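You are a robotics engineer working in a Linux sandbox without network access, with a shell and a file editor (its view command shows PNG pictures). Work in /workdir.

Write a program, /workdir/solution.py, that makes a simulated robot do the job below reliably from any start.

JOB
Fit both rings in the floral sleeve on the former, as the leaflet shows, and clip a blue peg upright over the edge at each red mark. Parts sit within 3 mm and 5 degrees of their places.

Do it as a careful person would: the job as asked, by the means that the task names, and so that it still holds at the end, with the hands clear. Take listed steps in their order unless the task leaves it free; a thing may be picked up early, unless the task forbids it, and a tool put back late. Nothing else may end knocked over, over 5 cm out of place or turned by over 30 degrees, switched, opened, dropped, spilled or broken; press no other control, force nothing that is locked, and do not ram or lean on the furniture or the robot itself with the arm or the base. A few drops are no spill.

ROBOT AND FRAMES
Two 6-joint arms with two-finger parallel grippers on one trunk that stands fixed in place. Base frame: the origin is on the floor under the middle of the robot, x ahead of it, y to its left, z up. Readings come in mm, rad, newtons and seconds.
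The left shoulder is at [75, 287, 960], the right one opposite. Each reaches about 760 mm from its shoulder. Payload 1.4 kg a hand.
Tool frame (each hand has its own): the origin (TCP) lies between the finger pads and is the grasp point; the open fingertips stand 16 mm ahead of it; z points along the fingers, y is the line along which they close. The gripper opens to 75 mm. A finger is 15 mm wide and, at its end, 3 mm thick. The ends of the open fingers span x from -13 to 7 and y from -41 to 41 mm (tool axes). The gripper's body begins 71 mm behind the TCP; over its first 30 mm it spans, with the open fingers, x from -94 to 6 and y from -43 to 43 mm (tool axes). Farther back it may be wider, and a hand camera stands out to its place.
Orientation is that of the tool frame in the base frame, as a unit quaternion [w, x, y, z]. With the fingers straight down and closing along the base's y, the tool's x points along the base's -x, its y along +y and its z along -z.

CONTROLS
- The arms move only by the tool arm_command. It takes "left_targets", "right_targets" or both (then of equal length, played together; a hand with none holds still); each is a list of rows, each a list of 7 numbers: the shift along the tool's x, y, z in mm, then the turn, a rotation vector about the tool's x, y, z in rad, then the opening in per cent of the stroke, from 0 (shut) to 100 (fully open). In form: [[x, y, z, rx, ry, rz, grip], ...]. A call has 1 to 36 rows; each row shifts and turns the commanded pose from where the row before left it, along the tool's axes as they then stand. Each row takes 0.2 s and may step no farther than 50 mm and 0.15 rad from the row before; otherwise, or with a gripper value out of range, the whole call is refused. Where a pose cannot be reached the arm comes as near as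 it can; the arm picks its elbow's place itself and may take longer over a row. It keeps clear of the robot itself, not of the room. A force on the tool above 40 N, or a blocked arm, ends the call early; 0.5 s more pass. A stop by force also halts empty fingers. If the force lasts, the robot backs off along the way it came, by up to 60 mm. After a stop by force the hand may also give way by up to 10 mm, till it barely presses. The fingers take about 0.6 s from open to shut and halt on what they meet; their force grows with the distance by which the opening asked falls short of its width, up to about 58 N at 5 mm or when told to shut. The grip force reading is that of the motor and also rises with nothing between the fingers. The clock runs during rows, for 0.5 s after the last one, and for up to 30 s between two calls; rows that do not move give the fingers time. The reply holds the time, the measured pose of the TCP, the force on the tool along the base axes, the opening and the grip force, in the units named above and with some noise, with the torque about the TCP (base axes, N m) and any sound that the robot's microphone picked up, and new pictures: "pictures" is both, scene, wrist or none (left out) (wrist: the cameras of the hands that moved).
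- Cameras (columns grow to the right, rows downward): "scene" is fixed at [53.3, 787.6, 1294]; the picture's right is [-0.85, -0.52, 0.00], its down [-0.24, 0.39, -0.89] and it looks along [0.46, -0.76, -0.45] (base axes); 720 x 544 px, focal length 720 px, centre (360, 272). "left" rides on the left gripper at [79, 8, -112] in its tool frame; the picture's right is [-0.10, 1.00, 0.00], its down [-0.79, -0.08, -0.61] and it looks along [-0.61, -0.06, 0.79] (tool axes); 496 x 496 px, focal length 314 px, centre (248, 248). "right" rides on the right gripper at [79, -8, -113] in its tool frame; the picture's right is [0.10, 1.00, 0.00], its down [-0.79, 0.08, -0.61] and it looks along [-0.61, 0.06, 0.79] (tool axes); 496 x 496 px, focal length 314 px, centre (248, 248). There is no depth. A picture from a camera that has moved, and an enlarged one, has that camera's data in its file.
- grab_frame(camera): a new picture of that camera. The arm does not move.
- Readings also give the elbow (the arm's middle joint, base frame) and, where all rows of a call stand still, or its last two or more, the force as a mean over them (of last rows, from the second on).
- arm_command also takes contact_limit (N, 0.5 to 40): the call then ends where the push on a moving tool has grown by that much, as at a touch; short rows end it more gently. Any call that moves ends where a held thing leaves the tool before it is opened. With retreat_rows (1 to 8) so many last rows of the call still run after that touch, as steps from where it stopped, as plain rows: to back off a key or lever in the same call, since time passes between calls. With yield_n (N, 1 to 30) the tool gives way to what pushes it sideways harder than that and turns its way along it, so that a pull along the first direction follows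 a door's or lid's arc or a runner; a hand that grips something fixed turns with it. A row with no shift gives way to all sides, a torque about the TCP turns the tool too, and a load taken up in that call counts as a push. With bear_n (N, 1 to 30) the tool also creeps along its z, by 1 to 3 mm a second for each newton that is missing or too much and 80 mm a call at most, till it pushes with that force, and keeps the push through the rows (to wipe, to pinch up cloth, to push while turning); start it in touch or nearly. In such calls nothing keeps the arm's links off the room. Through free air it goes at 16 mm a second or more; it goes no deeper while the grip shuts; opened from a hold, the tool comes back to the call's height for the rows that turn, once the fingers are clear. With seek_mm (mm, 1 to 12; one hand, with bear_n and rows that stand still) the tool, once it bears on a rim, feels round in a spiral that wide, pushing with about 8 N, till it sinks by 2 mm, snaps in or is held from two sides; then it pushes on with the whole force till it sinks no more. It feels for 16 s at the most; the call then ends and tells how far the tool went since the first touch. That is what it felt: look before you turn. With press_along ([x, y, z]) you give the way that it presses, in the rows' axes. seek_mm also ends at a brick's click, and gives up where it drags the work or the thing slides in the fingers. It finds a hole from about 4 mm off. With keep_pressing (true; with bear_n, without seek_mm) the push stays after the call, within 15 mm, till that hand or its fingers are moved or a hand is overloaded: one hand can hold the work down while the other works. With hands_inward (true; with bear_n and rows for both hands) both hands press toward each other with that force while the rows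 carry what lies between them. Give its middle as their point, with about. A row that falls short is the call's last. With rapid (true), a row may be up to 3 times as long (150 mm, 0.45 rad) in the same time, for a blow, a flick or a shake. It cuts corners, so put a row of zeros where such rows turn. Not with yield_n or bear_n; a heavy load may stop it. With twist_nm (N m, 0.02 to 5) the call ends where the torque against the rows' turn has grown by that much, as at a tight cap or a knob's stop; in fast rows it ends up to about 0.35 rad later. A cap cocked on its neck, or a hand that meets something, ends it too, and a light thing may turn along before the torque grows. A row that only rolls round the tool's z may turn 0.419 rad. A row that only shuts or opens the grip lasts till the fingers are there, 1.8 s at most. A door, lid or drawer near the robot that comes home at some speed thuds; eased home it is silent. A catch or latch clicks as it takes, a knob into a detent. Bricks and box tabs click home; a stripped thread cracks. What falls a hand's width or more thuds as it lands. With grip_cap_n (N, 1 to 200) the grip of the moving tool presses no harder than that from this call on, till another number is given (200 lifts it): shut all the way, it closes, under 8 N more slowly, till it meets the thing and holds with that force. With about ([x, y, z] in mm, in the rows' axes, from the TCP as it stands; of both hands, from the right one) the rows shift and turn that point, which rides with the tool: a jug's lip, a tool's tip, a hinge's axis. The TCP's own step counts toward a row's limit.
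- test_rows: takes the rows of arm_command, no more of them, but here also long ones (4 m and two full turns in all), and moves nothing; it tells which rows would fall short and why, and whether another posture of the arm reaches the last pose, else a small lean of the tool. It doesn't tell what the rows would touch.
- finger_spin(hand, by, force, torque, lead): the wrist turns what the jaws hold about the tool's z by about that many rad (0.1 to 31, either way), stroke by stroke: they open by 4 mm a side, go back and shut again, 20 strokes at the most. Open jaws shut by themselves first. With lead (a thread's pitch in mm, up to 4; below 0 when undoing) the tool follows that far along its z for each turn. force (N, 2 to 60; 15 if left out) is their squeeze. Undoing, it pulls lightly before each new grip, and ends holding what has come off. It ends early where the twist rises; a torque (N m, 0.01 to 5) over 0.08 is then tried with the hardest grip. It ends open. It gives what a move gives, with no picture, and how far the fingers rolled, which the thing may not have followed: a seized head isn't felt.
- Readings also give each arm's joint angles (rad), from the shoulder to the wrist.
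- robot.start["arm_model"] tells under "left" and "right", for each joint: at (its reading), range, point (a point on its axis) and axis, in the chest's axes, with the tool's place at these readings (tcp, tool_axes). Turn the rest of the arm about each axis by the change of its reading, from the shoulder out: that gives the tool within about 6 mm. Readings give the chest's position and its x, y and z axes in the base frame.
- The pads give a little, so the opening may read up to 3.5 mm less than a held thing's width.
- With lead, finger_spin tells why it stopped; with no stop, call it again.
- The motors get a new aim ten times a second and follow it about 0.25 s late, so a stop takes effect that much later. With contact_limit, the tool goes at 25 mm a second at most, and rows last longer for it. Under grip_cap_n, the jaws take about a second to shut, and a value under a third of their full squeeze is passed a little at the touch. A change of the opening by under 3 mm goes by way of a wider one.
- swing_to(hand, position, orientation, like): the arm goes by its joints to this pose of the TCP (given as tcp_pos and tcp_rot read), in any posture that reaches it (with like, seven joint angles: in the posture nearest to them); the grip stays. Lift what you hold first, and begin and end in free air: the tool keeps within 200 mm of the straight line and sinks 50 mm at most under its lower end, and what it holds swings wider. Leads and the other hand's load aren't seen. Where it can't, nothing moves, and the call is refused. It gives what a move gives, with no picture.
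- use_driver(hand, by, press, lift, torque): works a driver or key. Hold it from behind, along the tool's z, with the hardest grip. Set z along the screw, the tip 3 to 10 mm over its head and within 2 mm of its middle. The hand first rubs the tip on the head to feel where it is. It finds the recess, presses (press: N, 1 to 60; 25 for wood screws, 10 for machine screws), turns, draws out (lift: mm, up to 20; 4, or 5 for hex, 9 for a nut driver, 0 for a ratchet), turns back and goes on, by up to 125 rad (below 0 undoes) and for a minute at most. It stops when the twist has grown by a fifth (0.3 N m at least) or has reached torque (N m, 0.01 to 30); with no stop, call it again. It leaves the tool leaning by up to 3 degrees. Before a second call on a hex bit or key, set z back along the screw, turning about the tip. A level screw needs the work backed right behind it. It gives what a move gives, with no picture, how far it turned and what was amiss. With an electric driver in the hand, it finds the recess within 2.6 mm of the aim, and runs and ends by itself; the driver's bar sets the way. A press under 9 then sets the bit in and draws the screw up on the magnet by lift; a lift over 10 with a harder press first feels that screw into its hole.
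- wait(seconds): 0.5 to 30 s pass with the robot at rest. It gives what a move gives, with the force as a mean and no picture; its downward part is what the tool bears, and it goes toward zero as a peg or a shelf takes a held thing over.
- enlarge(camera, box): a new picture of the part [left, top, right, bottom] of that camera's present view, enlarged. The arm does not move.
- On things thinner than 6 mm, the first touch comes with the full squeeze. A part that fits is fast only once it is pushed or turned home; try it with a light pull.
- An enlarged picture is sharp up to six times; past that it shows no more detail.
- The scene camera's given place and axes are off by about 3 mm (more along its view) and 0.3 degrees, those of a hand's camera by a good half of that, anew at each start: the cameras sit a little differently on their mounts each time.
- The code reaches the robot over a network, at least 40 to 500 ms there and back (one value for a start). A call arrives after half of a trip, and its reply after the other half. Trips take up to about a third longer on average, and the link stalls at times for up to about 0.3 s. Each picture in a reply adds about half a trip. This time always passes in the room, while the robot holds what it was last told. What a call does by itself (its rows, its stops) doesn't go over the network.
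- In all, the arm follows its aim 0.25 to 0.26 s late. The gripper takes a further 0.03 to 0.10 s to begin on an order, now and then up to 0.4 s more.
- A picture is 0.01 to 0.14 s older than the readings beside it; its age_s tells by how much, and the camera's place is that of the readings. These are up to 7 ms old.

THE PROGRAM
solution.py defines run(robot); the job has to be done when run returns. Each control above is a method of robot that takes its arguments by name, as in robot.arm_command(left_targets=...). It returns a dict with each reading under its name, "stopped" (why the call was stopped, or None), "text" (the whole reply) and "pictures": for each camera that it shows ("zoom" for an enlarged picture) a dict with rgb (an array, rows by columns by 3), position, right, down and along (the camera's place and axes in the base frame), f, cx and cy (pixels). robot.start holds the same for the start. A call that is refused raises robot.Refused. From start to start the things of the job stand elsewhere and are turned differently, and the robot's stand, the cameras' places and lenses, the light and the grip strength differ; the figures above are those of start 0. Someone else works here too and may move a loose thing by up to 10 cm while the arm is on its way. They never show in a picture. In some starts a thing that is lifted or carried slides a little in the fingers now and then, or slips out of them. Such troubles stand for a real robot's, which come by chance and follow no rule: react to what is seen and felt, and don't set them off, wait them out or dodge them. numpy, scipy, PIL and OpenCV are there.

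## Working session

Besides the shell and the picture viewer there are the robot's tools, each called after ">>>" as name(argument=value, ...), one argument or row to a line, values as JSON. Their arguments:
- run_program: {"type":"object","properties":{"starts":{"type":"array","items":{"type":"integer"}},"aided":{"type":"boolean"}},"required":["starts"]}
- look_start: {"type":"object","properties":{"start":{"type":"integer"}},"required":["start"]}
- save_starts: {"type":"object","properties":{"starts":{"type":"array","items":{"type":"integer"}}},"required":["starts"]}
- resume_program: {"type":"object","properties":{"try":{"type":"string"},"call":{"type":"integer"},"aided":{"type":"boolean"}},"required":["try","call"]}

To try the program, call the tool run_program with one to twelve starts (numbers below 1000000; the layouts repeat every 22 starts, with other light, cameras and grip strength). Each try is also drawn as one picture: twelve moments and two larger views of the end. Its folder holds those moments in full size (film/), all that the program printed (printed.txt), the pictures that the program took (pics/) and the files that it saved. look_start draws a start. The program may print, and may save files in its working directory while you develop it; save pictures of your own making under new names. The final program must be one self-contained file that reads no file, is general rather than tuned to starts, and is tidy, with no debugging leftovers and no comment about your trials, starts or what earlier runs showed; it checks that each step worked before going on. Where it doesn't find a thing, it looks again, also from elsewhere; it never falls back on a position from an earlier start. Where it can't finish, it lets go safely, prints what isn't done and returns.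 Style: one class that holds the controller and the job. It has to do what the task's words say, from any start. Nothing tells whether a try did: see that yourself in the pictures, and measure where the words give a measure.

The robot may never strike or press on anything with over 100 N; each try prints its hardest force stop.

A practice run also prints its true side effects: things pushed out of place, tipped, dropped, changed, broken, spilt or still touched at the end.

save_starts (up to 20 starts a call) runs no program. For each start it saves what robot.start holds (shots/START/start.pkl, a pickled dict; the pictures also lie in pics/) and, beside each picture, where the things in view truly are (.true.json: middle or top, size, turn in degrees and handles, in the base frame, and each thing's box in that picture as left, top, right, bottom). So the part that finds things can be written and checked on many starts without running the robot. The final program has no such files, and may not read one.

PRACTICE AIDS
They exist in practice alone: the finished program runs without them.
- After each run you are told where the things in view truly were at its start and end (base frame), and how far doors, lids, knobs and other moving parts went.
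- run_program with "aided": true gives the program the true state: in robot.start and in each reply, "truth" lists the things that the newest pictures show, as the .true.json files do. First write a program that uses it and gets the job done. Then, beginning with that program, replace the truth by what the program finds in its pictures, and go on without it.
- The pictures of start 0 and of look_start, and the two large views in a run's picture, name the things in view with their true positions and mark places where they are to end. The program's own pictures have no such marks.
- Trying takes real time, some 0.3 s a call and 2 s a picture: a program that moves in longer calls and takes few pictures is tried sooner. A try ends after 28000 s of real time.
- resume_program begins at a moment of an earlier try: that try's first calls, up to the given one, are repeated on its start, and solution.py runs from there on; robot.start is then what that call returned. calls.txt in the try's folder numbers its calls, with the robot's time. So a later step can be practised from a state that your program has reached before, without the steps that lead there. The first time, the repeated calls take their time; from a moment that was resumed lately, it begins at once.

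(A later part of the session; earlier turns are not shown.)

>>> run_program(
  starts=[47,66,67,68,69,70,75,77,78,80,83,84],
  aided=true,
)

```text
start 47: the program ran to its end; ended at 902 s after 542 calls; force stops 0; side effects: none; picture: runs/054_start47/film.png
truly, at the start (base frame, mm): plain ring middle [429.0, 235.0, 767.0], turned -90.0 degrees; floral sleeve middle [534.0, 80.0, 807.0], turned -90.0 degrees; spoked ring middle [529.0, -350.0, 773.0], turned -90.0 degrees; blue peg middle [362.0, -246.0, 806.0], turned 0.0 degrees; blue peg middle [362.0, -277.0, 806.0], turned 0.0 degrees; blue peg middle [362.0, -308.0, 806.0], turned 0.0 degrees; blue peg middle [362.0, -339.0, 806.0], turned 0.0 degrees; blue peg middle [362.0, -370.0, 806.0], turned 0.0 degrees; blue peg middle [362.0, -401.0, 806.0], turned 0.0 degrees; blue peg middle [362.0, -432.0, 806.0], turned 0.0 degrees; blue peg middle [362.0, -463.0, 806.0], turned 0.0 degrees; blue peg middle [362.0, -494.0, 806.0], turned 0.0 degrees; blue peg lever middle [354.0, -494.0, 803.0], turned to 9.7 degrees (shut 0.0, open 15.0); blue peg lever middle [354.0, -463.0, 803.0], turned to 9.7 degrees (shut 0.0, open 15.0); blue peg lever middle [354.0, -432.0, 803.0], turned to 9.7 degrees (shut 0.0, open 15.0); blue peg lever middle [354.0, -401.0, 803.0], turned to 9.7 degrees (shut 0.0, open 15.0)
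truly, at the end (base frame, mm): floral sleeve middle [535.0, -108.0, 830.0], turned -130.0 degrees; spoked ring middle [535.0, -109.0, 888.0], turned -90.0 degrees; blue peg middle [475.0, -159.0, 906.0], turned 119.0 degrees; blue peg middle [607.0, -136.0, 906.0], turned 15.0 degrees; blue peg middle [521.0, -32.0, 905.0], turned 125.0 degrees; blue peg middle [474.0, -59.0, 906.0], turned 51.0 degrees; blue peg middle [574.0, -41.0, 907.0], turned -6.0 degrees; blue peg middle [607.0, -82.0, 905.0], turned -47.0 degrees; blue peg middle [572.0, -177.0, 907.0], turned -142.0 degrees; blue peg middle [520.0, -186.0, 907.0], turned 157.0 degrees; blue peg middle [456.0, -109.0, 909.0], turned 82.0 degrees; blue peg lever middle [522.0, -40.0, 902.0], turned to 12.9 degrees (shut 0.0, open 15.0); blue peg lever middle [480.0, -64.0, 904.0], turned to 12.6 degrees (shut 0.0, open 15.0); blue peg lever middle [480.0, -154.0, 904.0], turned to 11.4 degrees (shut 0.0, open 15.0); blue peg lever middle [522.0, -178.0, 905.0], turned to 9.7 degrees (shut 0.0, open 15.0); blue peg lever middle [570.0, -48.0, 904.0], turned to 10.9 degrees (shut 0.0, open 15.0)
truly, parts that move: blue peg lever turns from 0 (shut) to 15 (open) degrees: 9.7 at the start, 9.5 to 9.7 on the way, 9.5 at the end; blue peg lever turns from 0 (shut) to 15 (open) degrees: 9.7 at the start, 9.5 to 9.7 on the way, 9.5 at the end; blue peg lever turns from 0 (shut) to 15 (open) degrees: 9.7 at the start, 9.5 to 9.7 on the way, 9.5 at the end; blue peg lever turns from 0 (shut) to 15 (open) degrees: 9.7 at the start, 9.5 to 9.7 on the way, 9.5 at the end; blue peg lever turns from 0 (shut) to 15 (open) degrees: 9.7 at the start, 9.5 to 9.7 on the way, 9.5 at the end; blue peg lever turns from 0 (shut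) to 15 (open) degrees: 9.7 at the start, 9.5 to 9.7 on the way, 9.5 at the end; blue peg lever turns from 0 (shut) to 15 (open) degrees: 9.7 at the start, 9.5 to 9.7 on the way, 9.5 at the end; blue peg lever turns from 0 (shut) to 15 (open) degrees: 9.7 at the start, 9.5 to 9.7 on the way, 9.5 at the end
Not done: the peg at mark 5 sits amiss.

start 66: the program ran to its end; ended at 752 s after 574 calls; force stops 0; side effects: none; picture: runs/054_start66/film.png
truly, at the start (base frame, mm): plain ring middle [529.0, 385.0, 767.0], turned -90.0 degrees; floral sleeve middle [634.0, 230.0, 807.0], turned -90.0 degrees; spoked ring middle [629.0, -200.0, 773.0], turned -90.0 degrees; blue peg middle [462.0, -96.0, 806.0], turned 0.0 degrees; blue peg middle [462.0, -127.0, 806.0], turned 0.0 degrees; blue peg middle [462.0, -158.0, 806.0], turned 0.0 degrees; blue peg middle [462.0, -189.0, 806.0], turned 0.0 degrees; blue peg middle [462.0, -220.0, 806.0], turned 0.0 degrees; blue peg middle [462.0, -251.0, 806.0], turned 0.0 degrees; blue peg middle [462.0, -282.0, 806.0], turned 0.0 degrees; blue peg middle [462.0, -313.0, 806.0], turned 0.0 degrees; blue peg middle [462.0, -344.0, 806.0], turned 0.0 degrees; blue peg lever middle [454.0, -344.0, 803.0], turned to 9.7 degrees (shut 0.0, open 15.0); blue peg lever middle [454.0, -313.0, 803.0], turned to 9.7 degrees (shut 0.0, open 15.0); blue peg lever middle [454.0, -282.0, 803.0], turned to 9.7 degrees (shut 0.0, open 15.0); blue peg lever middle [454.0, -96.0, 803.0], turned to 9.7 degrees (shut 0.0, open 15.0)
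truly, at the end (base frame, mm): floral sleeve middle [633.0, 42.0, 830.0], turned -131.0 degrees; spoked ring middle [633.0, 41.0, 888.0], turned -91.0 degrees; blue peg middle [573.0, -10.0, 905.0], turned 39.0 degrees; blue peg middle [706.0, 14.0, 905.0], turned 48.0 degrees; blue peg middle [622.0, 118.0, 906.0], turned 163.0 degrees; blue peg middle [573.0, 92.0, 905.0], turned 55.0 degrees; blue peg middle [672.0, 108.0, 906.0], turned 12.0 degrees; blue peg middle [706.0, 67.0, 906.0], turned 1.0 degrees; blue peg middle [671.0, -27.0, 906.0], turned 26.0 degrees; blue peg middle [619.0, -36.0, 906.0], turned 36.0 degrees; blue peg middle [555.0, 40.0, 905.0], turned 71.0 degrees; blue peg lever middle [579.0, 86.0, 902.0], turned to 13.4 degrees (shut 0.0, open 15.0); blue peg lever middle [623.0, 110.0, 903.0], turned to 12.6 degrees (shut 0.0, open 15.0); blue peg lever middle [563.0, 40.0, 902.0], turned to 12.8 degrees (shut 0.0, open 15.0); blue peg lever middle [621.0, -28.0, 903.0], turned to 10.0 degrees (shut 0.0, open 15.0); blue peg lever middle [580.0, -5.0, 903.0], turned to 11.5 degrees (shut 0.0, open 15.0)
truly, parts that move: blue peg lever turns from 0 (shut) to 15 (open) degrees: 9.7 at the start, 9.6 to 9.7 on the way, 9.6 at the end; blue peg lever turns from 0 (shut) to 15 (open) degrees: 9.7 at the start, 9.6 to 9.7 on the way, 9.6 at the end; blue peg lever turns from 0 (shut) to 15 (open) degrees: 9.7 at the start, 9.6 to 9.7 on the way, 9.6 at the end; blue peg lever turns from 0 (shut) to 15 (open) degrees: 9.7 at the start, 9.5 to 9.7 on the way, 9.5 at the end; blue peg lever turns from 0 (shut) to 15 (open) degrees: 9.7 at the start, 9.5 to 9.7 on the way, 9.5 at the end; blue peg lever turns from 0 (shut) to 15 (open) degrees: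 9.7 at the start, 9.5 to 9.7 on the way, 9.5 at the end; blue peg lever turns from 0 (shut) to 15 (open) degrees: 9.7 at the start, 9.5 to 9.7 on the way, 9.5 at the end; blue peg lever turns from 0 (shut) to 15 (open) degrees: 9.7 at the start, 9.5 to 9.7 on the way, 9.5 at the end
Done.

start 67: the program ran to its end; ended at 724 s after 573 calls; force stops 0; side effects: none; picture: runs/054_start67/film.png
truly, at the start (base frame, mm): plain ring middle [579.0, 285.0, 767.0], turned -90.0 degrees; floral sleeve middle [684.0, 130.0, 807.0], turned -90.0 degrees; spoked ring middle [679.0, -300.0, 773.0], turned -90.0 degrees; blue peg middle [512.0, -196.0, 806.0], turned 0.0 degrees; blue peg middle [512.0, -227.0, 806.0], turned 0.0 degrees; blue peg middle [512.0, -258.0, 806.0], turned 0.0 degrees; blue peg middle [512.0, -289.0, 806.0], turned 0.0 degrees; blue peg middle [512.0, -320.0, 806.0], turned 0.0 degrees; blue peg middle [512.0, -351.0, 806.0], turned 0.0 degrees; blue peg middle [512.0, -382.0, 806.0], turned 0.0 degrees; blue peg middle [512.0, -413.0, 806.0], turned 0.0 degrees; blue peg middle [512.0, -444.0, 806.0], turned 0.0 degrees; blue peg lever middle [504.0, -444.0, 803.0], turned to 9.7 degrees (shut 0.0, open 15.0); blue peg lever middle [504.0, -413.0, 803.0], turned to 9.7 degrees (shut 0.0, open 15.0); blue peg lever middle [504.0, -382.0, 803.0], turned to 9.7 degrees (shut 0.0, open 15.0); blue peg lever middle [504.0, -351.0, 803.0], turned to 9.7 degrees (shut 0.0, open 15.0)
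truly, at the end (base frame, mm): floral sleeve middle [684.0, -59.0, 830.0], turned -122.0 degrees; spoked ring middle [684.0, -59.0, 888.0], turned -86.0 degrees; blue peg middle [620.0, -14.0, 905.0], turned 58.0 degrees; blue peg middle [666.0, 17.0, 905.0], turned 83.0 degrees; blue peg middle [719.0, 11.0, 905.0], turned 26.0 degrees; blue peg middle [755.0, -27.0, 905.0], turned -11.0 degrees; blue peg middle [758.0, -81.0, 906.0], turned 36.0 degrees; blue peg middle [728.0, -123.0, 905.0], turned -134.0 degrees; blue peg middle [675.0, -137.0, 907.0], turned 146.0 degrees; blue peg middle [627.0, -114.0, 907.0], turned 119.0 degrees; blue peg middle [605.0, -65.0, 906.0], turned 72.0 degrees; blue peg lever middle [626.0, -18.0, 902.0], turned to 13.4 degrees (shut 0.0, open 15.0); blue peg lever middle [668.0, 9.0, 903.0], turned to 12.5 degrees (shut 0.0, open 15.0); blue peg lever middle [613.0, -64.0, 904.0], turned to 12.6 degrees (shut 0.0, open 15.0); blue peg lever middle [715.0, 4.0, 902.0], turned to 11.7 degrees (shut 0.0, open 15.0); blue peg lever middle [633.0, -108.0, 904.0], turned to 11.9 degrees (shut 0.0, open 15.0)
truly, parts that move: blue peg lever turns from 0 (shut) to 15 (open) degrees: 9.7 at the start, 9.7 to 9.7 on the way, 9.7 at the end; blue peg lever turns from 0 (shut) to 15 (open) degrees: 9.7 at the start, 9.7 to 9.7 on the way, 9.7 at the end; blue peg lever turns from 0 (shut) to 15 (open) degrees: 9.7 at the start, 9.7 to 9.7 on the way, 9.7 at the end; blue peg lever turns from 0 (shut) to 15 (open) degrees: 9.7 at the start, 9.6 to 9.7 on the way, 9.6 at the end; blue peg lever turns from 0 (shut) to 15 (open) degrees: 9.7 at the start, 9.6 to 9.7 on the way, 9.6 at the end; blue peg lever turns from 0 (shut) to 15 (open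) degrees: 9.7 at the start, 9.6 to 9.7 on the way, 9.6 at the end; blue peg lever turns from 0 (shut) to 15 (open) degrees: 9.7 at the start, 9.6 to 9.7 on the way, 9.6 at the end; blue peg lever turns from 0 (shut) to 15 (open) degrees: 9.7 at the start, 9.5 to 9.7 on the way, 9.5 at the end
Done.

start 68: the program ran to its end; ended at 628 s after 482 calls; force stops 0; side effects: none; picture: runs/054_start68/film.png
truly, at the start (base frame, mm): plain ring middle [529.0, 335.0, 767.0], turned -90.0 degrees; floral sleeve middle [634.0, 180.0, 807.0], turned -90.0 degrees; spoked ring middle [629.0, -250.0, 773.0], turned -90.0 degrees; blue peg middle [462.0, -146.0, 806.0], turned 0.0 degrees; blue peg middle [462.0, -177.0, 806.0], turned 0.0 degrees; blue peg middle [462.0, -208.0, 806.0], turned 0.0 degrees; blue peg middle [462.0, -239.0, 806.0], turned 0.0 degrees; blue peg middle [462.0, -270.0, 806.0], turned 0.0 degrees; blue peg middle [462.0, -301.0, 806.0], turned 0.0 degrees; blue peg middle [462.0, -363.0, 806.0], turned 0.0 degrees; blue peg middle [462.0, -394.0, 806.0], turned 0.0 degrees; blue peg lever middle [454.0, -394.0, 803.0], turned to 9.7 degrees (shut 0.0, open 15.0); blue peg lever middle [454.0, -363.0, 803.0], turned to 9.7 degrees (shut 0.0, open 15.0); blue peg lever middle [454.0, -146.0, 803.0], turned to 9.7 degrees (shut 0.0, open 15.0); blue peg lever middle [454.0, -332.0, 803.0], turned to 9.7 degrees (shut 0.0, open 15.0); blue peg lever middle [454.0, -177.0, 803.0], turned to 9.7 degrees (shut 0.0, open 15.0)
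truly, at the end (base frame, mm): floral sleeve middle [635.0, -8.0, 830.0], turned -131.0 degrees; spoked ring middle [635.0, -9.0, 888.0], turned -91.0 degrees; blue peg middle [575.0, -59.0, 905.0], turned -22.0 degrees; blue peg middle [707.0, -38.0, 904.0], turned 52.0 degrees; blue peg middle [622.0, 68.0, 905.0], turned 153.0 degrees; blue peg middle [575.0, 42.0, 905.0], turned 57.0 degrees; blue peg middle [675.0, 58.0, 905.0], turned 43.0 degrees; blue peg middle [708.0, 16.0, 905.0], turned -24.0 degrees; blue peg middle [674.0, -76.0, 905.0], turned -146.0 degrees; blue peg middle [620.0, -85.0, 904.0], turned 3.0 degrees; blue peg middle [556.0, -9.0, 906.0], turned 44.0 degrees; blue peg lever middle [581.0, 37.0, 902.0], turned to 13.2 degrees (shut 0.0, open 15.0); blue peg lever middle [623.0, 61.0, 903.0], turned to 13.0 degrees (shut 0.0, open 15.0); blue peg lever middle [564.0, -10.0, 903.0], turned to 12.1 degrees (shut 0.0, open 15.0); blue peg lever middle [622.0, -78.0, 902.0], turned to 10.2 degrees (shut 0.0, open 15.0); blue peg lever middle [581.0, -54.0, 902.0], turned to 11.2 degrees (shut 0.0, open 15.0)
truly, parts that move: blue peg lever turns from 0 (shut) to 15 (open) degrees: 9.7 at the start, 9.6 to 9.7 on the way, 9.6 at the end; blue peg lever turns from 0 (shut) to 15 (open) degrees: 9.7 at the start, 9.5 to 9.7 on the way, 9.5 at the end; blue peg lever turns from 0 (shut) to 15 (open) degrees: 9.7 at the start, 9.5 to 9.7 on the way, 9.5 at the end; blue peg lever turns from 0 (shut) to 15 (open) degrees: 9.7 at the start, 9.5 to 9.7 on the way, 9.5 at the end; blue peg lever turns from 0 (shut) to 15 (open) degrees: 9.7 at the start, 9.5 to 9.7 on the way, 9.5 at the end; blue peg lever turns from 0 (shut) to 15 (open) degrees: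 9.7 at the start, 9.5 to 9.7 on the way, 9.5 at the end; blue peg lever turns from 0 (shut) to 15 (open) degrees: 9.7 at the start, 9.5 to 9.7 on the way, 9.5 at the end; blue peg lever turns from 0 (shut) to 15 (open) degrees: 9.7 at the start, 9.5 to 9.7 on the way, 9.5 at the end
Done.

start 69: the program ran to its end; ended at 755 s after 542 calls; force stops 0; side effects: none; picture: runs/054_start69/film.png
truly, at the start (base frame, mm): plain ring middle [429.0, 235.0, 767.0], turned -90.0 degrees; floral sleeve middle [534.0, 80.0, 807.0], turned -90.0 degrees; spoked ring middle [529.0, -350.0, 773.0], turned -90.0 degrees; blue peg middle [362.0, -246.0, 806.0], turned 0.0 degrees; blue peg middle [362.0, -277.0, 806.0], turned 0.0 degrees; blue peg middle [362.0, -308.0, 806.0], turned 0.0 degrees; blue peg middle [362.0, -339.0, 806.0], turned 0.0 degrees; blue peg middle [362.0, -370.0, 806.0], turned 0.0 degrees; blue peg middle [362.0, -401.0, 806.0], turned 0.0 degrees; blue peg middle [362.0, -432.0, 806.0], turned 0.0 degrees; blue peg middle [362.0, -463.0, 806.0], turned 0.0 degrees; blue peg middle [362.0, -494.0, 806.0], turned 0.0 degrees; blue peg lever middle [354.0, -494.0, 803.0], turned to 9.7 degrees (shut 0.0, open 15.0); blue peg lever middle [354.0, -463.0, 803.0], turned to 9.7 degrees (shut 0.0, open 15.0); blue peg lever middle [354.0, -432.0, 803.0], turned to 9.7 degrees (shut 0.0, open 15.0); blue peg lever middle [354.0, -401.0, 803.0], turned to 9.7 degrees (shut 0.0, open 15.0)
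truly, at the end (base frame, mm): floral sleeve middle [533.0, -108.0, 830.0], turned -130.0 degrees; spoked ring middle [533.0, -109.0, 888.0], turned -91.0 degrees; blue peg middle [472.0, -158.0, 905.0], turned 122.0 degrees; blue peg middle [606.0, -136.0, 905.0], turned -44.0 degrees; blue peg middle [521.0, -31.0, 906.0], turned 72.0 degrees; blue peg middle [473.0, -58.0, 905.0], turned 55.0 degrees; blue peg middle [573.0, -42.0, 906.0], turned 20.0 degrees; blue peg middle [606.0, -84.0, 907.0], turned -44.0 degrees; blue peg middle [570.0, -177.0, 906.0], turned -143.0 degrees; blue peg middle [518.0, -185.0, 906.0], turned 160.0 degrees; blue peg middle [454.0, -109.0, 906.0], turned 84.0 degrees; blue peg lever middle [522.0, -39.0, 903.0], turned to 12.5 degrees (shut 0.0, open 15.0); blue peg lever middle [479.0, -63.0, 903.0], turned to 13.0 degrees (shut 0.0, open 15.0); blue peg lever middle [478.0, -153.0, 903.0], turned to 11.2 degrees (shut 0.0, open 15.0); blue peg lever middle [519.0, -178.0, 903.0], turned to 9.9 degrees (shut 0.0, open 15.0); blue peg lever middle [569.0, -49.0, 904.0], turned to 11.3 degrees (shut 0.0, open 15.0)
truly, parts that move: blue peg lever turns from 0 (shut) to 15 (open) degrees: 9.7 at the start, 9.6 to 9.7 on the way, 9.6 at the end; blue peg lever turns from 0 (shut) to 15 (open) degrees: 9.7 at the start, 9.6 to 9.7 on the way, 9.6 at the end; blue peg lever turns from 0 (shut) to 15 (open) degrees: 9.7 at the start, 9.6 to 9.7 on the way, 9.6 at the end; blue peg lever turns from 0 (shut) to 15 (open) degrees: 9.7 at the start, 9.6 to 9.7 on the way, 9.6 at the end; blue peg lever turns from 0 (shut) to 15 (open) degrees: 9.7 at the start, 9.5 to 9.7 on the way, 9.5 at the end; blue peg lever turns from 0 (shut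) to 15 (open) degrees: 9.7 at the start, 9.5 to 9.7 on the way, 9.5 at the end; blue peg lever turns from 0 (shut) to 15 (open) degrees: 9.7 at the start, 9.5 to 9.7 on the way, 9.5 at the end; blue peg lever turns from 0 (shut) to 15 (open) degrees: 9.7 at the start, 9.5 to 9.7 on the way, 9.5 at the end
Done.

start 70: the program ran to its end; ended at 998 s after 585 calls; force stops 0; side effects: none; picture: runs/054_start70/film.png
truly, at the start (base frame, mm): plain ring middle [529.0, 285.0, 767.0], turned -90.0 degrees; floral sleeve middle [634.0, 130.0, 807.0], turned -90.0 degrees; spoked ring middle [629.0, -300.0, 773.0], turned -90.0 degrees; blue peg middle [462.0, -196.0, 806.0], turned 0.0 degrees; blue peg middle [462.0, -227.0, 806.0], turned 0.0 degrees; blue peg middle [462.0, -258.0, 806.0], turned 0.0 degrees; blue peg middle [462.0, -289.0, 806.0], turned 0.0 degrees; blue peg middle [462.0, -320.0, 806.0], turned 0.0 degrees; blue peg middle [462.0, -351.0, 806.0], turned 0.0 degrees; blue peg middle [462.0, -382.0, 806.0], turned 0.0 degrees; blue peg middle [462.0, -413.0, 806.0], turned 0.0 degrees; blue peg middle [462.0, -444.0, 806.0], turned 0.0 degrees; blue peg lever middle [454.0, -444.0, 803.0], turned to 9.7 degrees (shut 0.0, open 15.0); blue peg lever middle [454.0, -413.0, 803.0], turned to 9.7 degrees (shut 0.0, open 15.0); blue peg lever middle [454.0, -382.0, 803.0], turned to 9.7 degrees (shut 0.0, open 15.0); blue peg lever middle [454.0, -351.0, 803.0], turned to 9.7 degrees (shut 0.0, open 15.0)
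truly, at the end (base frame, mm): floral sleeve middle [635.0, -58.0, 830.0], turned -122.0 degrees; spoked ring middle [635.0, -59.0, 888.0], turned -91.0 degrees; blue peg middle [575.0, -110.0, 906.0], turned -22.0 degrees; blue peg middle [707.0, -87.0, 906.0], turned 42.0 degrees; blue peg middle [622.0, 18.0, 905.0], turned 110.0 degrees; blue peg middle [575.0, -8.0, 905.0], turned 56.0 degrees; blue peg middle [675.0, 7.0, 907.0], turned 76.0 degrees; blue peg middle [708.0, -34.0, 906.0], turned 31.0 degrees; blue peg middle [673.0, -127.0, 906.0], turned 21.0 degrees; blue peg middle [621.0, -136.0, 906.0], turned 0.0 degrees; blue peg middle [556.0, -59.0, 908.0], turned -77.0 degrees; blue peg lever middle [581.0, -13.0, 902.0], turned to 13.3 degrees (shut 0.0, open 15.0); blue peg lever middle [623.0, 10.0, 903.0], turned to 12.5 degrees (shut 0.0, open 15.0); blue peg lever middle [564.0, -59.0, 906.0], turned to 11.6 degrees (shut 0.0, open 15.0); blue peg lever middle [581.0, -105.0, 903.0], turned to 11.7 degrees (shut 0.0, open 15.0); blue peg lever middle [622.0, -128.0, 903.0], turned to 10.5 degrees (shut 0.0, open 15.0)
truly, parts that move: blue peg lever turns from 0 (shut) to 15 (open) degrees: 9.7 at the start, 9.5 to 9.7 on the way, 9.5 at the end; blue peg lever turns from 0 (shut) to 15 (open) degrees: 9.7 at the start, 9.5 to 9.7 on the way, 9.5 at the end; blue peg lever turns from 0 (shut) to 15 (open) degrees: 9.7 at the start, 9.5 to 9.7 on the way, 9.5 at the end; blue peg lever turns from 0 (shut) to 15 (open) degrees: 9.7 at the start, 9.5 to 9.7 on the way, 9.5 at the end; blue peg lever turns from 0 (shut) to 15 (open) degrees: 9.7 at the start, 9.6 to 9.7 on the way, 9.6 at the end; blue peg lever turns from 0 (shut) to 15 (open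) degrees: 9.7 at the start, 9.6 to 9.7 on the way, 9.6 at the end; blue peg lever turns from 0 (shut) to 15 (open) degrees: 9.7 at the start, 9.6 to 9.7 on the way, 9.6 at the end; blue peg lever turns from 0 (shut) to 15 (open) degrees: 9.7 at the start, 9.5 to 9.7 on the way, 9.5 at the end
Not done: the peg at mark 5 sits amiss.

start 75: the program ran to its end; ended at 509 s after 448 calls; force stops 0; side effects: none; picture: runs/054_start75/film.png
truly, at the start (base frame, mm): plain ring middle [479.0, 235.0, 767.0], turned -90.0 degrees; floral sleeve middle [584.0, 80.0, 807.0], turned -90.0 degrees; spoked ring middle [579.0, -350.0, 773.0], turned -90.0 degrees; blue peg middle [412.0, -246.0, 806.0], turned 0.0 degrees; blue peg middle [412.0, -277.0, 806.0], turned 0.0 degrees; blue peg middle [412.0, -308.0, 806.0], turned 0.0 degrees; blue peg middle [412.0, -339.0, 806.0], turned 0.0 degrees; blue peg middle [412.0, -370.0, 806.0], turned 0.0 degrees; blue peg middle [412.0, -401.0, 806.0], turned 0.0 degrees; blue peg middle [412.0, -432.0, 806.0], turned 0.0 degrees; blue peg middle [412.0, -463.0, 806.0], turned 0.0 degrees; blue peg middle [412.0, -494.0, 806.0], turned 0.0 degrees; blue peg lever middle [404.0, -494.0, 803.0], turned to 9.7 degrees (shut 0.0, open 15.0); blue peg lever middle [404.0, -246.0, 803.0], turned to 9.7 degrees (shut 0.0, open 15.0); blue peg lever middle [404.0, -463.0, 803.0], turned to 9.7 degrees (shut 0.0, open 15.0); blue peg lever middle [404.0, -432.0, 803.0], turned to 9.7 degrees (shut 0.0, open 15.0)
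truly, at the end (base frame, mm): floral sleeve middle [583.0, -109.0, 829.0], turned -13.0 degrees; spoked ring middle [584.0, -110.0, 890.0], turned 30.0 degrees; blue peg middle [412.0, -246.0, 807.0], turned 0.0 degrees; blue peg middle [412.0, -277.0, 807.0], turned 0.0 degrees; blue peg middle [412.0, -308.0, 807.0], turned 0.0 degrees; blue peg middle [412.0, -339.0, 807.0], turned 0.0 degrees; blue peg middle [572.0, -43.0, 910.0], turned 101.0 degrees; blue peg middle [616.0, -53.0, 909.0], turned 62.0 degrees; blue peg middle [657.0, -84.0, 906.0], turned 104.0 degrees; blue peg middle [656.0, -135.0, 904.0], turned 45.0 degrees; blue peg middle [622.0, -177.0, 910.0], turned 28.0 degrees; blue peg lever middle [573.0, -49.0, 904.0], turned to 7.8 degrees (shut 0.0, open 15.0); blue peg lever middle [404.0, -339.0, 805.0], turned to 9.1 degrees (shut 0.0, open 15.0); blue peg lever middle [404.0, -308.0, 805.0], turned to 9.1 degrees (shut 0.0, open 15.0); blue peg lever middle [404.0, -277.0, 805.0], turned to 9.1 degrees (shut 0.0, open 15.0); blue peg lever middle [614.0, -58.0, 902.0], turned to 7.4 degrees (shut 0.0, open 15.0)
truly, parts that move: blue peg lever turns from 0 (shut) to 15 (open) degrees: 9.7 at the start, 9.7 to 9.7 on the way, 9.7 at the end; blue peg lever turns from 0 (shut) to 15 (open) degrees: 9.7 at the start, 9.5 to 9.7 on the way, 9.5 at the end; blue peg lever turns from 0 (shut) to 15 (open) degrees: 9.7 at the start, 9.7 to 9.7 on the way, 9.7 at the end; blue peg lever turns from 0 (shut) to 15 (open) degrees: 9.7 at the start, 9.7 to 9.7 on the way, 9.7 at the end; blue peg lever turns from 0 (shut) to 15 (open) degrees: 9.7 at the start, 9.6 to 9.7 on the way, 9.6 at the end; blue peg lever turns from 0 (shut) to 15 (open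) degrees: 9.7 at the start, 9.6 to 9.7 on the way, 9.6 at the end; blue peg lever turns from 0 (shut) to 15 (open) degrees: 9.7 at the start, 9.5 to 9.7 on the way, 9.5 at the end; blue peg lever turns from 0 (shut) to 15 (open) degrees: 9.7 at the start, 9.6 to 9.7 on the way, 9.6 at the end
clip_peg: a peg is not in its place
clip_peg: a peg is not in its place
clip_peg: a peg is not in its place
clip_peg: a peg is not in its place
The job is given up.
Not done: the peg at mark 5 sits amiss; the peg at mark 8 sits amiss; the peg at mark 9 sits amiss; mark 1 has no peg; mark 2 has no peg; mark 3 has no peg; mark 4 has no peg.

start 77: the program ran to its end; ended at 873 s after 596 calls; force stops 0; side effects: none; picture: runs/054_start77/film.png
truly, at the start (base frame, mm): plain ring middle [579.0, 385.0, 767.0], turned -90.0 degrees; floral sleeve middle [684.0, 230.0, 807.0], turned -90.0 degrees; spoked ring middle [679.0, -200.0, 773.0], turned -90.0 degrees; blue peg middle [512.0, -96.0, 806.0], turned 0.0 degrees; blue peg middle [512.0, -127.0, 806.0], turned 0.0 degrees; blue peg middle [512.0, -158.0, 806.0], turned 0.0 degrees; blue peg middle [512.0, -189.0, 806.0], turned 0.0 degrees; blue peg middle [512.0, -220.0, 806.0], turned 0.0 degrees; blue peg middle [512.0, -251.0, 806.0], turned 0.0 degrees; blue peg middle [512.0, -282.0, 806.0], turned 0.0 degrees; blue peg middle [512.0, -313.0, 806.0], turned 0.0 degrees; blue peg middle [512.0, -344.0, 806.0], turned 0.0 degrees; blue peg lever middle [504.0, -344.0, 803.0], turned to 9.7 degrees (shut 0.0, open 15.0); blue peg lever middle [504.0, -313.0, 803.0], turned to 9.7 degrees (shut 0.0, open 15.0); blue peg lever middle [504.0, -96.0, 803.0], turned to 9.7 degrees (shut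 0.0, open 15.0); blue peg lever middle [504.0, -282.0, 803.0], turned to 9.7 degrees (shut 0.0, open 15.0)
truly, at the end (base frame, mm): floral sleeve middle [685.0, 41.0, 830.0], turned -129.0 degrees; spoked ring middle [685.0, 40.0, 888.0], turned -92.0 degrees; blue peg middle [624.0, -10.0, 906.0], turned 123.0 degrees; blue peg middle [757.0, 12.0, 905.0], turned 37.0 degrees; blue peg middle [673.0, 118.0, 906.0], turned 141.0 degrees; blue peg middle [626.0, 93.0, 906.0], turned 55.0 degrees; blue peg middle [724.0, 107.0, 905.0], turned -5.0 degrees; blue peg middle [758.0, 66.0, 906.0], turned -29.0 degrees; blue peg middle [721.0, -28.0, 906.0], turned -148.0 degrees; blue peg middle [668.0, -36.0, 906.0], turned 96.0 degrees; blue peg middle [606.0, 42.0, 906.0], turned 85.0 degrees; blue peg lever middle [632.0, 87.0, 903.0], turned to 12.5 degrees (shut 0.0, open 15.0); blue peg lever middle [674.0, 110.0, 903.0], turned to 12.2 degrees (shut 0.0, open 15.0); blue peg lever middle [614.0, 42.0, 903.0], turned to 12.3 degrees (shut 0.0, open 15.0); blue peg lever middle [720.0, 101.0, 902.0], turned to 12.0 degrees (shut 0.0, open 15.0); blue peg lever middle [630.0, -4.0, 903.0], turned to 11.5 degrees (shut 0.0, open 15.0)
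truly, parts that move: blue peg lever turns from 0 (shut) to 15 (open) degrees: 9.7 at the start, 9.7 to 9.7 on the way, 9.7 at the end; blue peg lever turns from 0 (shut) to 15 (open) degrees: 9.7 at the start, 9.6 to 9.7 on the way, 9.6 at the end; blue peg lever turns from 0 (shut) to 15 (open) degrees: 9.7 at the start, 9.5 to 9.7 on the way, 9.5 at the end; blue peg lever turns from 0 (shut) to 15 (open) degrees: 9.7 at the start, 9.6 to 9.7 on the way, 9.6 at the end; blue peg lever turns from 0 (shut) to 15 (open) degrees: 9.7 at the start, 9.6 to 9.7 on the way, 9.6 at the end; blue peg lever turns from 0 (shut) to 15 (open) degrees: 9.7 at the start, 9.6 to 9.7 on the way, 9.6 at the end; blue peg lever turns from 0 (shut) to 15 (open) degrees: 9.7 at the start, 9.5 to 9.7 on the way, 9.5 at the end; blue peg lever turns from 0 (shut) to 15 (open) degrees: 9.7 at the start, 9.5 to 9.7 on the way, 9.5 at the end
press_home: an arm was stopped: stopped in row 10 (right hand): the arm was blocked (hand on something outside); the commanded pose is now the measured one
Done.

start 78: the program ran to its end; ended at 850 s after 572 calls; force stops 0; side effects: none; picture: runs/054_start78/film.png
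truly, at the start (base frame, mm): plain ring middle [579.0, 385.0, 767.0], turned -90.0 degrees; floral sleeve middle [684.0, 230.0, 807.0], turned -90.0 degrees; spoked ring middle [679.0, -200.0, 773.0], turned -90.0 degrees; blue peg middle [512.0, -96.0, 806.0], turned 0.0 degrees; blue peg middle [512.0, -127.0, 806.0], turned 0.0 degrees; blue peg middle [512.0, -158.0, 806.0], turned 0.0 degrees; blue peg middle [512.0, -189.0, 806.0], turned 0.0 degrees; blue peg middle [512.0, -220.0, 806.0], turned 0.0 degrees; blue peg middle [512.0, -344.0, 806.0], turned 0.0 degrees; blue peg lever middle [504.0, -344.0, 803.0], turned to 9.7 degrees (shut 0.0, open 15.0); blue peg lever middle [504.0, -313.0, 803.0], turned to 9.7 degrees (shut 0.0, open 15.0); blue peg lever middle [504.0, -96.0, 803.0], turned to 9.7 degrees (shut 0.0, open 15.0); blue peg lever middle [504.0, -282.0, 803.0], turned to 9.7 degrees (shut 0.0, open 15.0); blue peg lever middle [504.0, -251.0, 803.0], turned to 9.7 degrees (shut 0.0, open 15.0); blue peg lever middle [504.0, -127.0, 803.0], turned to 9.7 degrees (shut 0.0, open 15.0); blue peg lever middle [504.0, -220.0, 803.0], turned to 9.7 degrees (shut 0.0, open 15.0)
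truly, at the end (base frame, mm): plain ring middle [684.0, 41.0, 775.0], turned -150.0 degrees; floral sleeve middle [684.0, 41.0, 830.0], turned -130.0 degrees; spoked ring middle [684.0, 41.0, 888.0], turned -90.0 degrees; blue peg middle [624.0, -9.0, 903.0], turned 112.0 degrees; blue peg middle [757.0, 14.0, 905.0], turned 53.0 degrees; blue peg middle [670.0, 118.0, 906.0], turned 154.0 degrees; blue peg middle [624.0, 92.0, 905.0], turned 58.0 degrees; blue peg middle [723.0, 108.0, 905.0], turned -2.0 degrees; blue peg middle [757.0, 68.0, 907.0], turned -59.0 degrees; blue peg middle [722.0, -27.0, 905.0], turned -150.0 degrees; blue peg middle [670.0, -36.0, 905.0], turned 159.0 degrees; blue peg middle [605.0, 40.0, 906.0], turned 90.0 degrees; blue peg lever middle [631.0, 87.0, 902.0], turned to 13.1 degrees (shut 0.0, open 15.0); blue peg lever middle [671.0, 110.0, 904.0], turned to 12.0 degrees (shut 0.0, open 15.0); blue peg lever middle [613.0, 40.0, 904.0], turned to 11.9 degrees (shut 0.0, open 15.0); blue peg lever middle [719.0, 101.0, 902.0], turned to 11.7 degrees (shut 0.0, open 15.0)
truly, parts that move: blue peg lever turns from 0 (shut) to 15 (open) degrees: 9.7 at the start, 9.5 to 9.7 on the way, 9.5 at the end; blue peg lever turns from 0 (shut) to 15 (open) degrees: 9.7 at the start, 9.5 to 9.7 on the way, 9.5 at the end; blue peg lever turns from 0 (shut) to 15 (open) degrees: 9.7 at the start, 9.5 to 9.7 on the way, 9.5 at the end; blue peg lever turns from 0 (shut) to 15 (open) degrees: 9.7 at the start, 9.5 to 9.7 on the way, 9.5 at the end; blue peg lever turns from 0 (shut) to 15 (open) degrees: 9.7 at the start, 9.5 to 9.7 on the way, 9.5 at the end; blue peg lever turns from 0 (shut) to 15 (open) degrees: 9.7 at the start, 9.5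 to 9.7 on the way, 9.5 at the end; blue peg lever turns from 0 (shut) to 15 (open) degrees: 9.7 at the start, 9.5 to 9.7 on the way, 9.5 at the end; blue peg lever turns from 0 (shut) to 15 (open) degrees: 9.7 at the start, 9.5 to 9.7 on the way, 9.5 at the end
Done.

start 80: the program ran to its end; ended at 749 s after 559 calls; force stops 0; side effects: none; picture: runs/054_start80/film.png
truly, at the start (base frame, mm): plain ring middle [579.0, 235.0, 767.0], turned -90.0 degrees; floral sleeve middle [684.0, 80.0, 807.0], turned -90.0 degrees; spoked ring middle [679.0, -350.0, 773.0], turned -90.0 degrees; blue peg middle [512.0, -246.0, 806.0], turned 0.0 degrees; blue peg middle [512.0, -277.0, 806.0], turned 0.0 degrees; blue peg middle [512.0, -308.0, 806.0], turned 0.0 degrees; blue peg middle [512.0, -339.0, 806.0], turned 0.0 degrees; blue peg middle [512.0, -370.0, 806.0], turned 0.0 degrees; blue peg middle [512.0, -401.0, 806.0], turned 0.0 degrees; blue peg middle [512.0, -432.0, 806.0], turned 0.0 degrees; blue peg middle [512.0, -463.0, 806.0], turned 0.0 degrees; blue peg middle [512.0, -494.0, 806.0], turned 0.0 degrees; blue peg lever middle [504.0, -494.0, 803.0], turned to 9.7 degrees (shut 0.0, open 15.0); blue peg lever middle [504.0, -463.0, 803.0], turned to 9.7 degrees (shut 0.0, open 15.0); blue peg lever middle [504.0, -432.0, 803.0], turned to 9.7 degrees (shut 0.0, open 15.0); blue peg lever middle [504.0, -401.0, 803.0], turned to 9.7 degrees (shut 0.0, open 15.0)
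truly, at the end (base frame, mm): floral sleeve middle [685.0, -108.0, 830.0], turned -124.0 degrees; spoked ring middle [685.0, -109.0, 888.0], turned -85.0 degrees; blue peg middle [620.0, -65.0, 905.0], turned 62.0 degrees; blue peg middle [664.0, -33.0, 906.0], turned 33.0 degrees; blue peg middle [718.0, -38.0, 906.0], turned -2.0 degrees; blue peg middle [755.0, -75.0, 907.0], turned -47.0 degrees; blue peg middle [760.0, -129.0, 905.0], turned -88.0 degrees; blue peg middle [731.0, -172.0, 905.0], turned -142.0 degrees; blue peg middle [678.0, -186.0, 906.0], turned 172.0 degrees; blue peg middle [631.0, -165.0, 905.0], turned 131.0 degrees; blue peg middle [607.0, -117.0, 906.0], turned 96.0 degrees; blue peg lever middle [636.0, -159.0, 903.0], turned to 11.0 degrees (shut 0.0, open 15.0); blue peg lever middle [627.0, -69.0, 903.0], turned to 13.0 degrees (shut 0.0, open 15.0); blue peg lever middle [666.0, -41.0, 904.0], turned to 12.3 degrees (shut 0.0, open 15.0); blue peg lever middle [678.0, -179.0, 904.0], turned to 9.6 degrees (shut 0.0, open 15.0); blue peg lever middle [615.0, -116.0, 903.0], turned to 11.8 degrees (shut 0.0, open 15.0)
truly, parts that move: blue peg lever turns from 0 (shut) to 15 (open) degrees: 9.7 at the start, 9.5 to 9.7 on the way, 9.5 at the end; blue peg lever turns from 0 (shut) to 15 (open) degrees: 9.7 at the start, 9.5 to 9.7 on the way, 9.5 at the end; blue peg lever turns from 0 (shut) to 15 (open) degrees: 9.7 at the start, 9.5 to 9.7 on the way, 9.5 at the end; blue peg lever turns from 0 (shut) to 15 (open) degrees: 9.7 at the start, 9.5 to 9.7 on the way, 9.5 at the end; blue peg lever turns from 0 (shut) to 15 (open) degrees: 9.7 at the start, 9.5 to 9.7 on the way, 9.5 at the end; blue peg lever turns from 0 (shut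) to 15 (open) degrees: 9.7 at the start, 9.5 to 9.7 on the way, 9.5 at the end; blue peg lever turns from 0 (shut) to 15 (open) degrees: 9.7 at the start, 9.5 to 9.7 on the way, 9.5 at the end; blue peg lever turns from 0 (shut) to 15 (open) degrees: 9.7 at the start, 9.5 to 9.7 on the way, 9.5 at the end
Done.

start 83: the program ran to its end; ended at 973 s after 556 calls; force stops 0; side effects: none; picture: runs/054_start83/film.png
truly, at the start (base frame, mm): plain ring middle [429.0, 235.0, 767.0], turned -90.0 degrees; floral sleeve middle [534.0, 80.0, 807.0], turned -90.0 degrees; spoked ring middle [529.0, -350.0, 773.0], turned -90.0 degrees; blue peg middle [362.0, -246.0, 806.0], turned 0.0 degrees; blue peg middle [362.0, -277.0, 806.0], turned 0.0 degrees; blue peg middle [362.0, -308.0, 806.0], turned 0.0 degrees; blue peg middle [362.0, -339.0, 806.0], turned 0.0 degrees; blue peg middle [362.0, -370.0, 806.0], turned 0.0 degrees; blue peg middle [362.0, -401.0, 806.0], turned 0.0 degrees; blue peg middle [362.0, -432.0, 806.0], turned 0.0 degrees; blue peg middle [362.0, -463.0, 806.0], turned 0.0 degrees; blue peg middle [362.0, -494.0, 806.0], turned 0.0 degrees; blue peg lever middle [354.0, -494.0, 803.0], turned to 9.7 degrees (shut 0.0, open 15.0); blue peg lever middle [354.0, -463.0, 803.0], turned to 9.7 degrees (shut 0.0, open 15.0); blue peg lever middle [354.0, -432.0, 803.0], turned to 9.7 degrees (shut 0.0, open 15.0); blue peg lever middle [354.0, -401.0, 803.0], turned to 9.7 degrees (shut 0.0, open 15.0)
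truly, at the end (base frame, mm): floral sleeve middle [535.0, -108.0, 830.0], turned -131.0 degrees; spoked ring middle [535.0, -109.0, 888.0], turned -91.0 degrees; blue peg middle [475.0, -160.0, 905.0], turned -16.0 degrees; blue peg middle [607.0, -136.0, 904.0], turned 50.0 degrees; blue peg middle [521.0, -32.0, 905.0], turned 157.0 degrees; blue peg middle [475.0, -58.0, 905.0], turned 53.0 degrees; blue peg middle [575.0, -42.0, 906.0], turned 38.0 degrees; blue peg middle [608.0, -82.0, 906.0], turned 22.0 degrees; blue peg middle [574.0, -176.0, 906.0], turned -144.0 degrees; blue peg middle [521.0, -185.0, 906.0], turned 14.0 degrees; blue peg middle [456.0, -109.0, 907.0], turned -54.0 degrees; blue peg lever middle [522.0, -40.0, 902.0], turned to 12.9 degrees (shut 0.0, open 15.0); blue peg lever middle [481.0, -63.0, 903.0], turned to 12.8 degrees (shut 0.0, open 15.0); blue peg lever middle [571.0, -49.0, 904.0], turned to 11.3 degrees (shut 0.0, open 15.0); blue peg lever middle [481.0, -155.0, 902.0], turned to 11.6 degrees (shut 0.0, open 15.0); blue peg lever middle [522.0, -178.0, 904.0], turned to 9.8 degrees (shut 0.0, open 15.0)
truly, parts that move: blue peg lever turns from 0 (shut) to 15 (open) degrees: 9.7 at the start, 9.7 to 9.7 on the way, 9.7 at the end; blue peg lever turns from 0 (shut) to 15 (open) degrees: 9.7 at the start, 9.7 to 9.7 on the way, 9.7 at the end; blue peg lever turns from 0 (shut) to 15 (open) degrees: 9.7 at the start, 9.7 to 9.7 on the way, 9.7 at the end; blue peg lever turns from 0 (shut) to 15 (open) degrees: 9.7 at the start, 9.6 to 9.7 on the way, 9.6 at the end; blue peg lever turns from 0 (shut) to 15 (open) degrees: 9.7 at the start, 9.6 to 9.7 on the way, 9.6 at the end; blue peg lever turns from 0 (shut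) to 15 (open) degrees: 9.7 at the start, 9.5 to 9.7 on the way, 9.5 at the end; blue peg lever turns from 0 (shut) to 15 (open) degrees: 9.7 at the start, 9.6 to 9.7 on the way, 9.6 at the end; blue peg lever turns from 0 (shut) to 15 (open) degrees: 9.7 at the start, 9.5 to 9.7 on the way, 9.5 at the end
clip_peg: a peg does not get down over the edge
Done.

start 84: the program ran to its end; ended at 689 s after 533 calls; force stops 0; side effects: none; picture: runs/054_start84/film.png
truly, at the start (base frame, mm): plain ring middle [579.0, 285.0, 767.0], turned -90.0 degrees; floral sleeve middle [754.0, 175.0, 807.0], turned 81.0 degrees; spoked ring middle [679.0, -300.0, 773.0], turned -90.0 degrees; blue peg middle [512.0, -196.0, 806.0], turned 0.0 degrees; blue peg middle [512.0, -227.0, 806.0], turned 0.0 degrees; blue peg middle [512.0, -258.0, 806.0], turned 0.0 degrees; blue peg middle [512.0, -289.0, 806.0], turned 0.0 degrees; blue peg middle [512.0, -320.0, 806.0], turned 0.0 degrees; blue peg middle [512.0, -351.0, 806.0], turned 0.0 degrees; blue peg middle [512.0, -382.0, 806.0], turned 0.0 degrees; blue peg middle [512.0, -413.0, 806.0], turned 0.0 degrees; blue peg middle [512.0, -444.0, 806.0], turned 0.0 degrees; blue peg lever middle [504.0, -444.0, 803.0], turned to 9.7 degrees (shut 0.0, open 15.0); blue peg lever middle [504.0, -413.0, 803.0], turned to 9.7 degrees (shut 0.0, open 15.0); blue peg lever middle [504.0, -382.0, 803.0], turned to 9.7 degrees (shut 0.0, open 15.0); blue peg lever middle [504.0, -351.0, 803.0], turned to 9.7 degrees (shut 0.0, open 15.0)
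truly, at the end (base frame, mm): floral sleeve middle [685.0, -58.0, 830.0], turned 46.0 degrees; spoked ring middle [685.0, -59.0, 888.0], turned -86.0 degrees; blue peg middle [620.0, -15.0, 905.0], turned 63.0 degrees; blue peg middle [666.0, 17.0, 905.0], turned 99.0 degrees; blue peg middle [719.0, 12.0, 907.0], turned 16.0 degrees; blue peg middle [756.0, -27.0, 905.0], turned -34.0 degrees; blue peg middle [760.0, -80.0, 905.0], turned -27.0 degrees; blue peg middle [730.0, -123.0, 906.0], turned -98.0 degrees; blue peg middle [678.0, -137.0, 906.0], turned 174.0 degrees; blue peg middle [629.0, -114.0, 906.0], turned 124.0 degrees; blue peg middle [607.0, -65.0, 906.0], turned 89.0 degrees; blue peg lever middle [627.0, -19.0, 903.0], turned to 12.5 degrees (shut 0.0, open 15.0); blue peg lever middle [668.0, 9.0, 903.0], turned to 12.5 degrees (shut 0.0, open 15.0); blue peg lever middle [634.0, -108.0, 903.0], turned to 11.5 degrees (shut 0.0, open 15.0); blue peg lever middle [679.0, -129.0, 903.0], turned to 10.5 degrees (shut 0.0, open 15.0); blue peg lever middle [615.0, -64.0, 903.0], turned to 12.2 degrees (shut 0.0, open 15.0)
truly, parts that move: blue peg lever turns from 0 (shut) to 15 (open) degrees: 9.7 at the start, 9.6 to 9.7 on the way, 9.6 at the end; blue peg lever turns from 0 (shut) to 15 (open) degrees: 9.7 at the start, 9.5 to 9.7 on the way, 9.5 at the end; blue peg lever turns from 0 (shut) to 15 (open) degrees: 9.7 at the start, 9.5 to 9.7 on the way, 9.5 at the end; blue peg lever turns from 0 (shut) to 15 (open) degrees: 9.7 at the start, 9.5 to 9.7 on the way, 9.5 at the end; blue peg lever turns from 0 (shut) to 15 (open) degrees: 9.7 at the start, 9.5 to 9.7 on the way, 9.5 at the end; blue peg lever turns from 0 (shut) to 15 (open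) degrees: 9.7 at the start, 9.5 to 9.7 on the way, 9.5 at the end; blue peg lever turns from 0 (shut) to 15 (open) degrees: 9.7 at the start, 9.5 to 9.7 on the way, 9.5 at the end; blue peg lever turns from 0 (shut) to 15 (open) degrees: 9.7 at the start, 9.5 to 9.7 on the way, 9.5 at the end
Done.
```

```bash
cd /workdir && for s in 47 70 75; do python3 tm.py "054_start$s" | cut -c1-190; done; python3 tm.py '054*' | cut -c1-150 | awk '/^==/{printf "%s",$2} /end/{print}'
```

```text
== 054_start47
  167 t232 s+0(+0.8) -2.5   .    .    .    .    .    .    .    .  peg4[-0.5 -0.1 +1.3|-1 -0] turn +0.6
  206 t305 s+0(+0.2) -1.5 -3.5   .    .    .    .    .    .    .  peg5[-0.4 -0.0 +0.1|-1 -0] turn hold +0.5
  229 t347 s+0(+0.8) -1.5 -3.5 -0.5   .    .    .    .    .    .  peg6[-0.8 -0.0 +1.2|+1 +0] +1.1
  273 t424 s+0(-0.5) -0.5 -2.5 +0.5 -0.5   .    .    .    .    .  peg7[-0.8 -0.2 +0.4|+1 +1] turn hold +0.9 +1.0
  325 t515 s+1(-0.1) +0.5 -1.5 +0.5 +0.5 -1.5   .    .    .    .  peg8[-0.0 -0.1 -0.2|-0 +0] turn turn hold +1.0
  359 t580 s+1(+1.4) +0.5 -1.5 +1.5 +0.5 -1.5 -2.5   .    .    .  peg0[+0.2 +0.8 -0.8|-1 +1] hold -0.7
  421 t680 s+2(+0.2) +2.5 +0.5 +1.5 +0.5 -0.5 -1.5 -0.5   .    .  peg1[+0.5 +1.0 +0.1|-1 +1] turn hold +1.1 +1.8 -1.4 -0.2
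  491 t797 s+3(+2.6) +2.5 +0.5 +2.5 +1.5 +1.5 +0.5 +1.5 -1.5   .  peg2[+0.5 +0.9 -1.0|-2 -1] turn turn hold +0.3 +0.0 -0.9
  521 t858 s+3(+3.1) +3.5 +1.5 +3.5 +1.5 +0.5 -0.5 +0.5 -1.5 +0.5 peg3[-0.0 +0.5 +0.3|-1 +0] hold +0.0
       end s+1(+0.7) +3.5 +0.5 +1.5 +1.5 +0.5 -0.5 +1.5 -0.5 +0.5  PRESS
== 054_start70
  166 t245 s+0(-0.3) -2.5   .    .    .    .    .    .    .    .  peg4[+0.2 -0.1 +1.1|-1 -0] turn +1.5 +1.0
  211 t327 s+0(-0.4) -1.5 -2.5   .    .    .    .    .    .    .  peg5[-0.1 +0.7 +0.5|-1 -0] turn hold +0.1
  235 t371 s+0(+0.1) -1.5 -2.5 -1.5   .    .    .    .    .    .  peg6[+0.1 +0.6 +0.4|-1 -0] -0.1
  286 t462 s+0(+0.4) -0.5 -1.5 -1.5 -2.5   .    .    .    .    .  peg7[+0.2 -0.7 -0.1|-1 -0] turn hold +0.9 +2.3 -0.5
  342 t561 s+1(-0.2) +0.5 -0.5 -0.5 -1.5 -2.5   .    .    .    .  peg8[+0.1 -0.9 -0.6|-1 +1] turn turn hold -0.3
  385 t642 s+1(+0.8) +0.5 -0.5 -0.5 -1.5 -2.5 -2.5   .    .    .  peg0[+0.2 -0.3 -0.0|-1 +1] hold -1.2 +2.8 -0.4
  441 t739 s+1(+1.2)   .  +0.5 +0.5 -0.5 -1.5 -1.5 -1.5   .    .  peg1[+0.4 -0.9 +0.4|-0 +1] turn hold -0.8 +1.8 +0.1
  511 t858 s+2(+0.6) +1.5 +0.5 +0.5 +0.5 +0.5 +0.5 +0.5 -0.5   .  peg2[+1.4 -0.3 -0.2|-1 +0] turn turn hold +3.8 -0.2
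  563 t951 s+2(+2.3) +3.5 +1.5   .  +0.5 +0.5 +0.5 +0.5 -0.5 -0.5 peg3[+0.1 +0.7 +0.3|-2 -0] hold -1.6 +4.2 +0.2 -0.6
       end s+1(+0.3) +2.5 +0.5 +0.5 +0.5 +0.5 +0.5 +1.5 -0.5 -0.5  PRESS
== 054_start75
  184 t187 s+0(+1.1) -3.5   .    .    .    .    .    .    .    .  peg4[-0.6 +1.1 -0.6|-1 +0] turn +0.1
  228 t246 s+0(+1.2) -2.5 -3.5   .    .    .    .    .    .    .  peg5[-0.7 +0.9 -1.6|-0 +0] turn +1.5 -0.6
  251 t274 s+0(+1.1) -2.5 -3.5 -2.5   .    .    .    .    .    .  peg6[-0.5 +0.4 -0.7|+1 +1] +0.2
  306 t348 s+1(+0.8) -1.5 -2.5 -1.5 -2.5   .    .    .    .    .  peg7[-0.9 -0.3 -0.4|+2 -4] turn hold +1.8 +1.4 -1.1 -0.6
  342 t389 s+1(+1.3) -1.5 -2.5 -1.5 -0.5   .    .    .    .    .  peg7[-0.6 -0.3 +1.1|+1 -3] hold +0.2
  388 t453 s+1(+1.5) +4.5 -1.5 -0.5 -0.5 -0.5   .    .    .    .  peg8[-1.9 +2.3 -0.5|-3 -4] turn turn -0.1
  414 t476 s+0(+1.4) +4.5 -1.5 +0.5 +3.5 +4.5   .    .    .    .  peg8[-4.2 +1.8 +4.8|-5 -2] +0.7
  448 t508 s+0(+1.4) +4.5 -1.5 +0.5 +3.5 +4.5   .    .    .    .  peg4[-1.9 +1.3 +5.7|+3 -0] TROUBLE a peg is not in its place TROUBLE a peg is not in its place TROUBLE a peg is not in its p
  448 t508 s+0(+1.4) +4.5 -1.5 +0.5 +3.5 +4.5   .    .    .    .  peg5[+0.1 +0.5 +0.1|+0 -1]
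  448 t508 s+0(+1.4) +4.5 -1.5 +0.5 +3.5 +4.5   .    .    .    .  peg6[-0.1 -2.1 +2.4|+2 -0]
  448 t508 s+0(+1.4) +4.5 -1.5 +0.5 +3.5 +4.5   .    .    .    .  peg7[-6.0 -1.0 -3.0|+2 -15]
  448 t508 s+0(+1.4) +4.5 -1.5 +0.5 +3.5 +4.5   .    .    .    .  peg8[-7.7 -2.2 -1.2|+5 -19]
       end s+0(+1.4) +4.5 -1.5 +0.5 +3.5 +4.5   .    .    .    .  
054_start47       end s+1(+0.7) +3.5 +0.5 +1.5 +1.5 +0.5 -0.5 +1.5 -0.5 +0.5  PRESS
054_start66       end s+1(+0.2) -0.5 -0.5 +0.5 +0.5 -0.5 +0.5 +0.5 +0.5 -0.5  PRESS
054_start67       end s+1(+0.3) +0.5 +1.5 +1.5 -0.5 +0.5 -0.5 -0.5 -0.5 -0.5  PRESS
054_start68       end s+1(+0.7) +0.5 -0.5 -1.5 -0.5 -1.5 -0.5 -0.5 -0.5 -0.5  PRESS
054_start69       end s+1(+0.5) +0.5 -0.5 +0.5 +0.5 -0.5 +1.5 +0.5 +0.5 -0.5  PRESS
054_start70       end s+1(+0.3) +2.5 +0.5 +0.5 +0.5 +0.5 +0.5 +1.5 -0.5 -0.5  PRESS
054_start75       end s+0(+1.4) +4.5 -1.5 +0.5 +3.5 +4.5   .    .    .    .  
054_start77       end s+1(+0.6) +0.5 +0.5 +0.5 +0.5 -0.5 +0.5 -0.5 +0.5 +0.5  PRESS
054_start78       end s+1(+1.6) +0.5 -2.5 -0.5 -0.5 -0.5 +1.5 -0.5 +0.5 -0.5  PRESS
054_start80       end s+1(+0.4) +0.5 -0.5 +0.5 -0.5 -0.5 +1.5 +0.5 +0.5 -0.5  PRESS
054_start83       end s+1(+0.7) +1.5 -0.5 +0.5 +0.5 -1.5 +0.5 +0.5 -0.5 -0.5  PRESS
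054_start84       end s+1(+0.5) +0.5 +0.5 +0.5 +0.5 -0.5 -0.5 +1.5 -0.5 -0.5  PRESS
```

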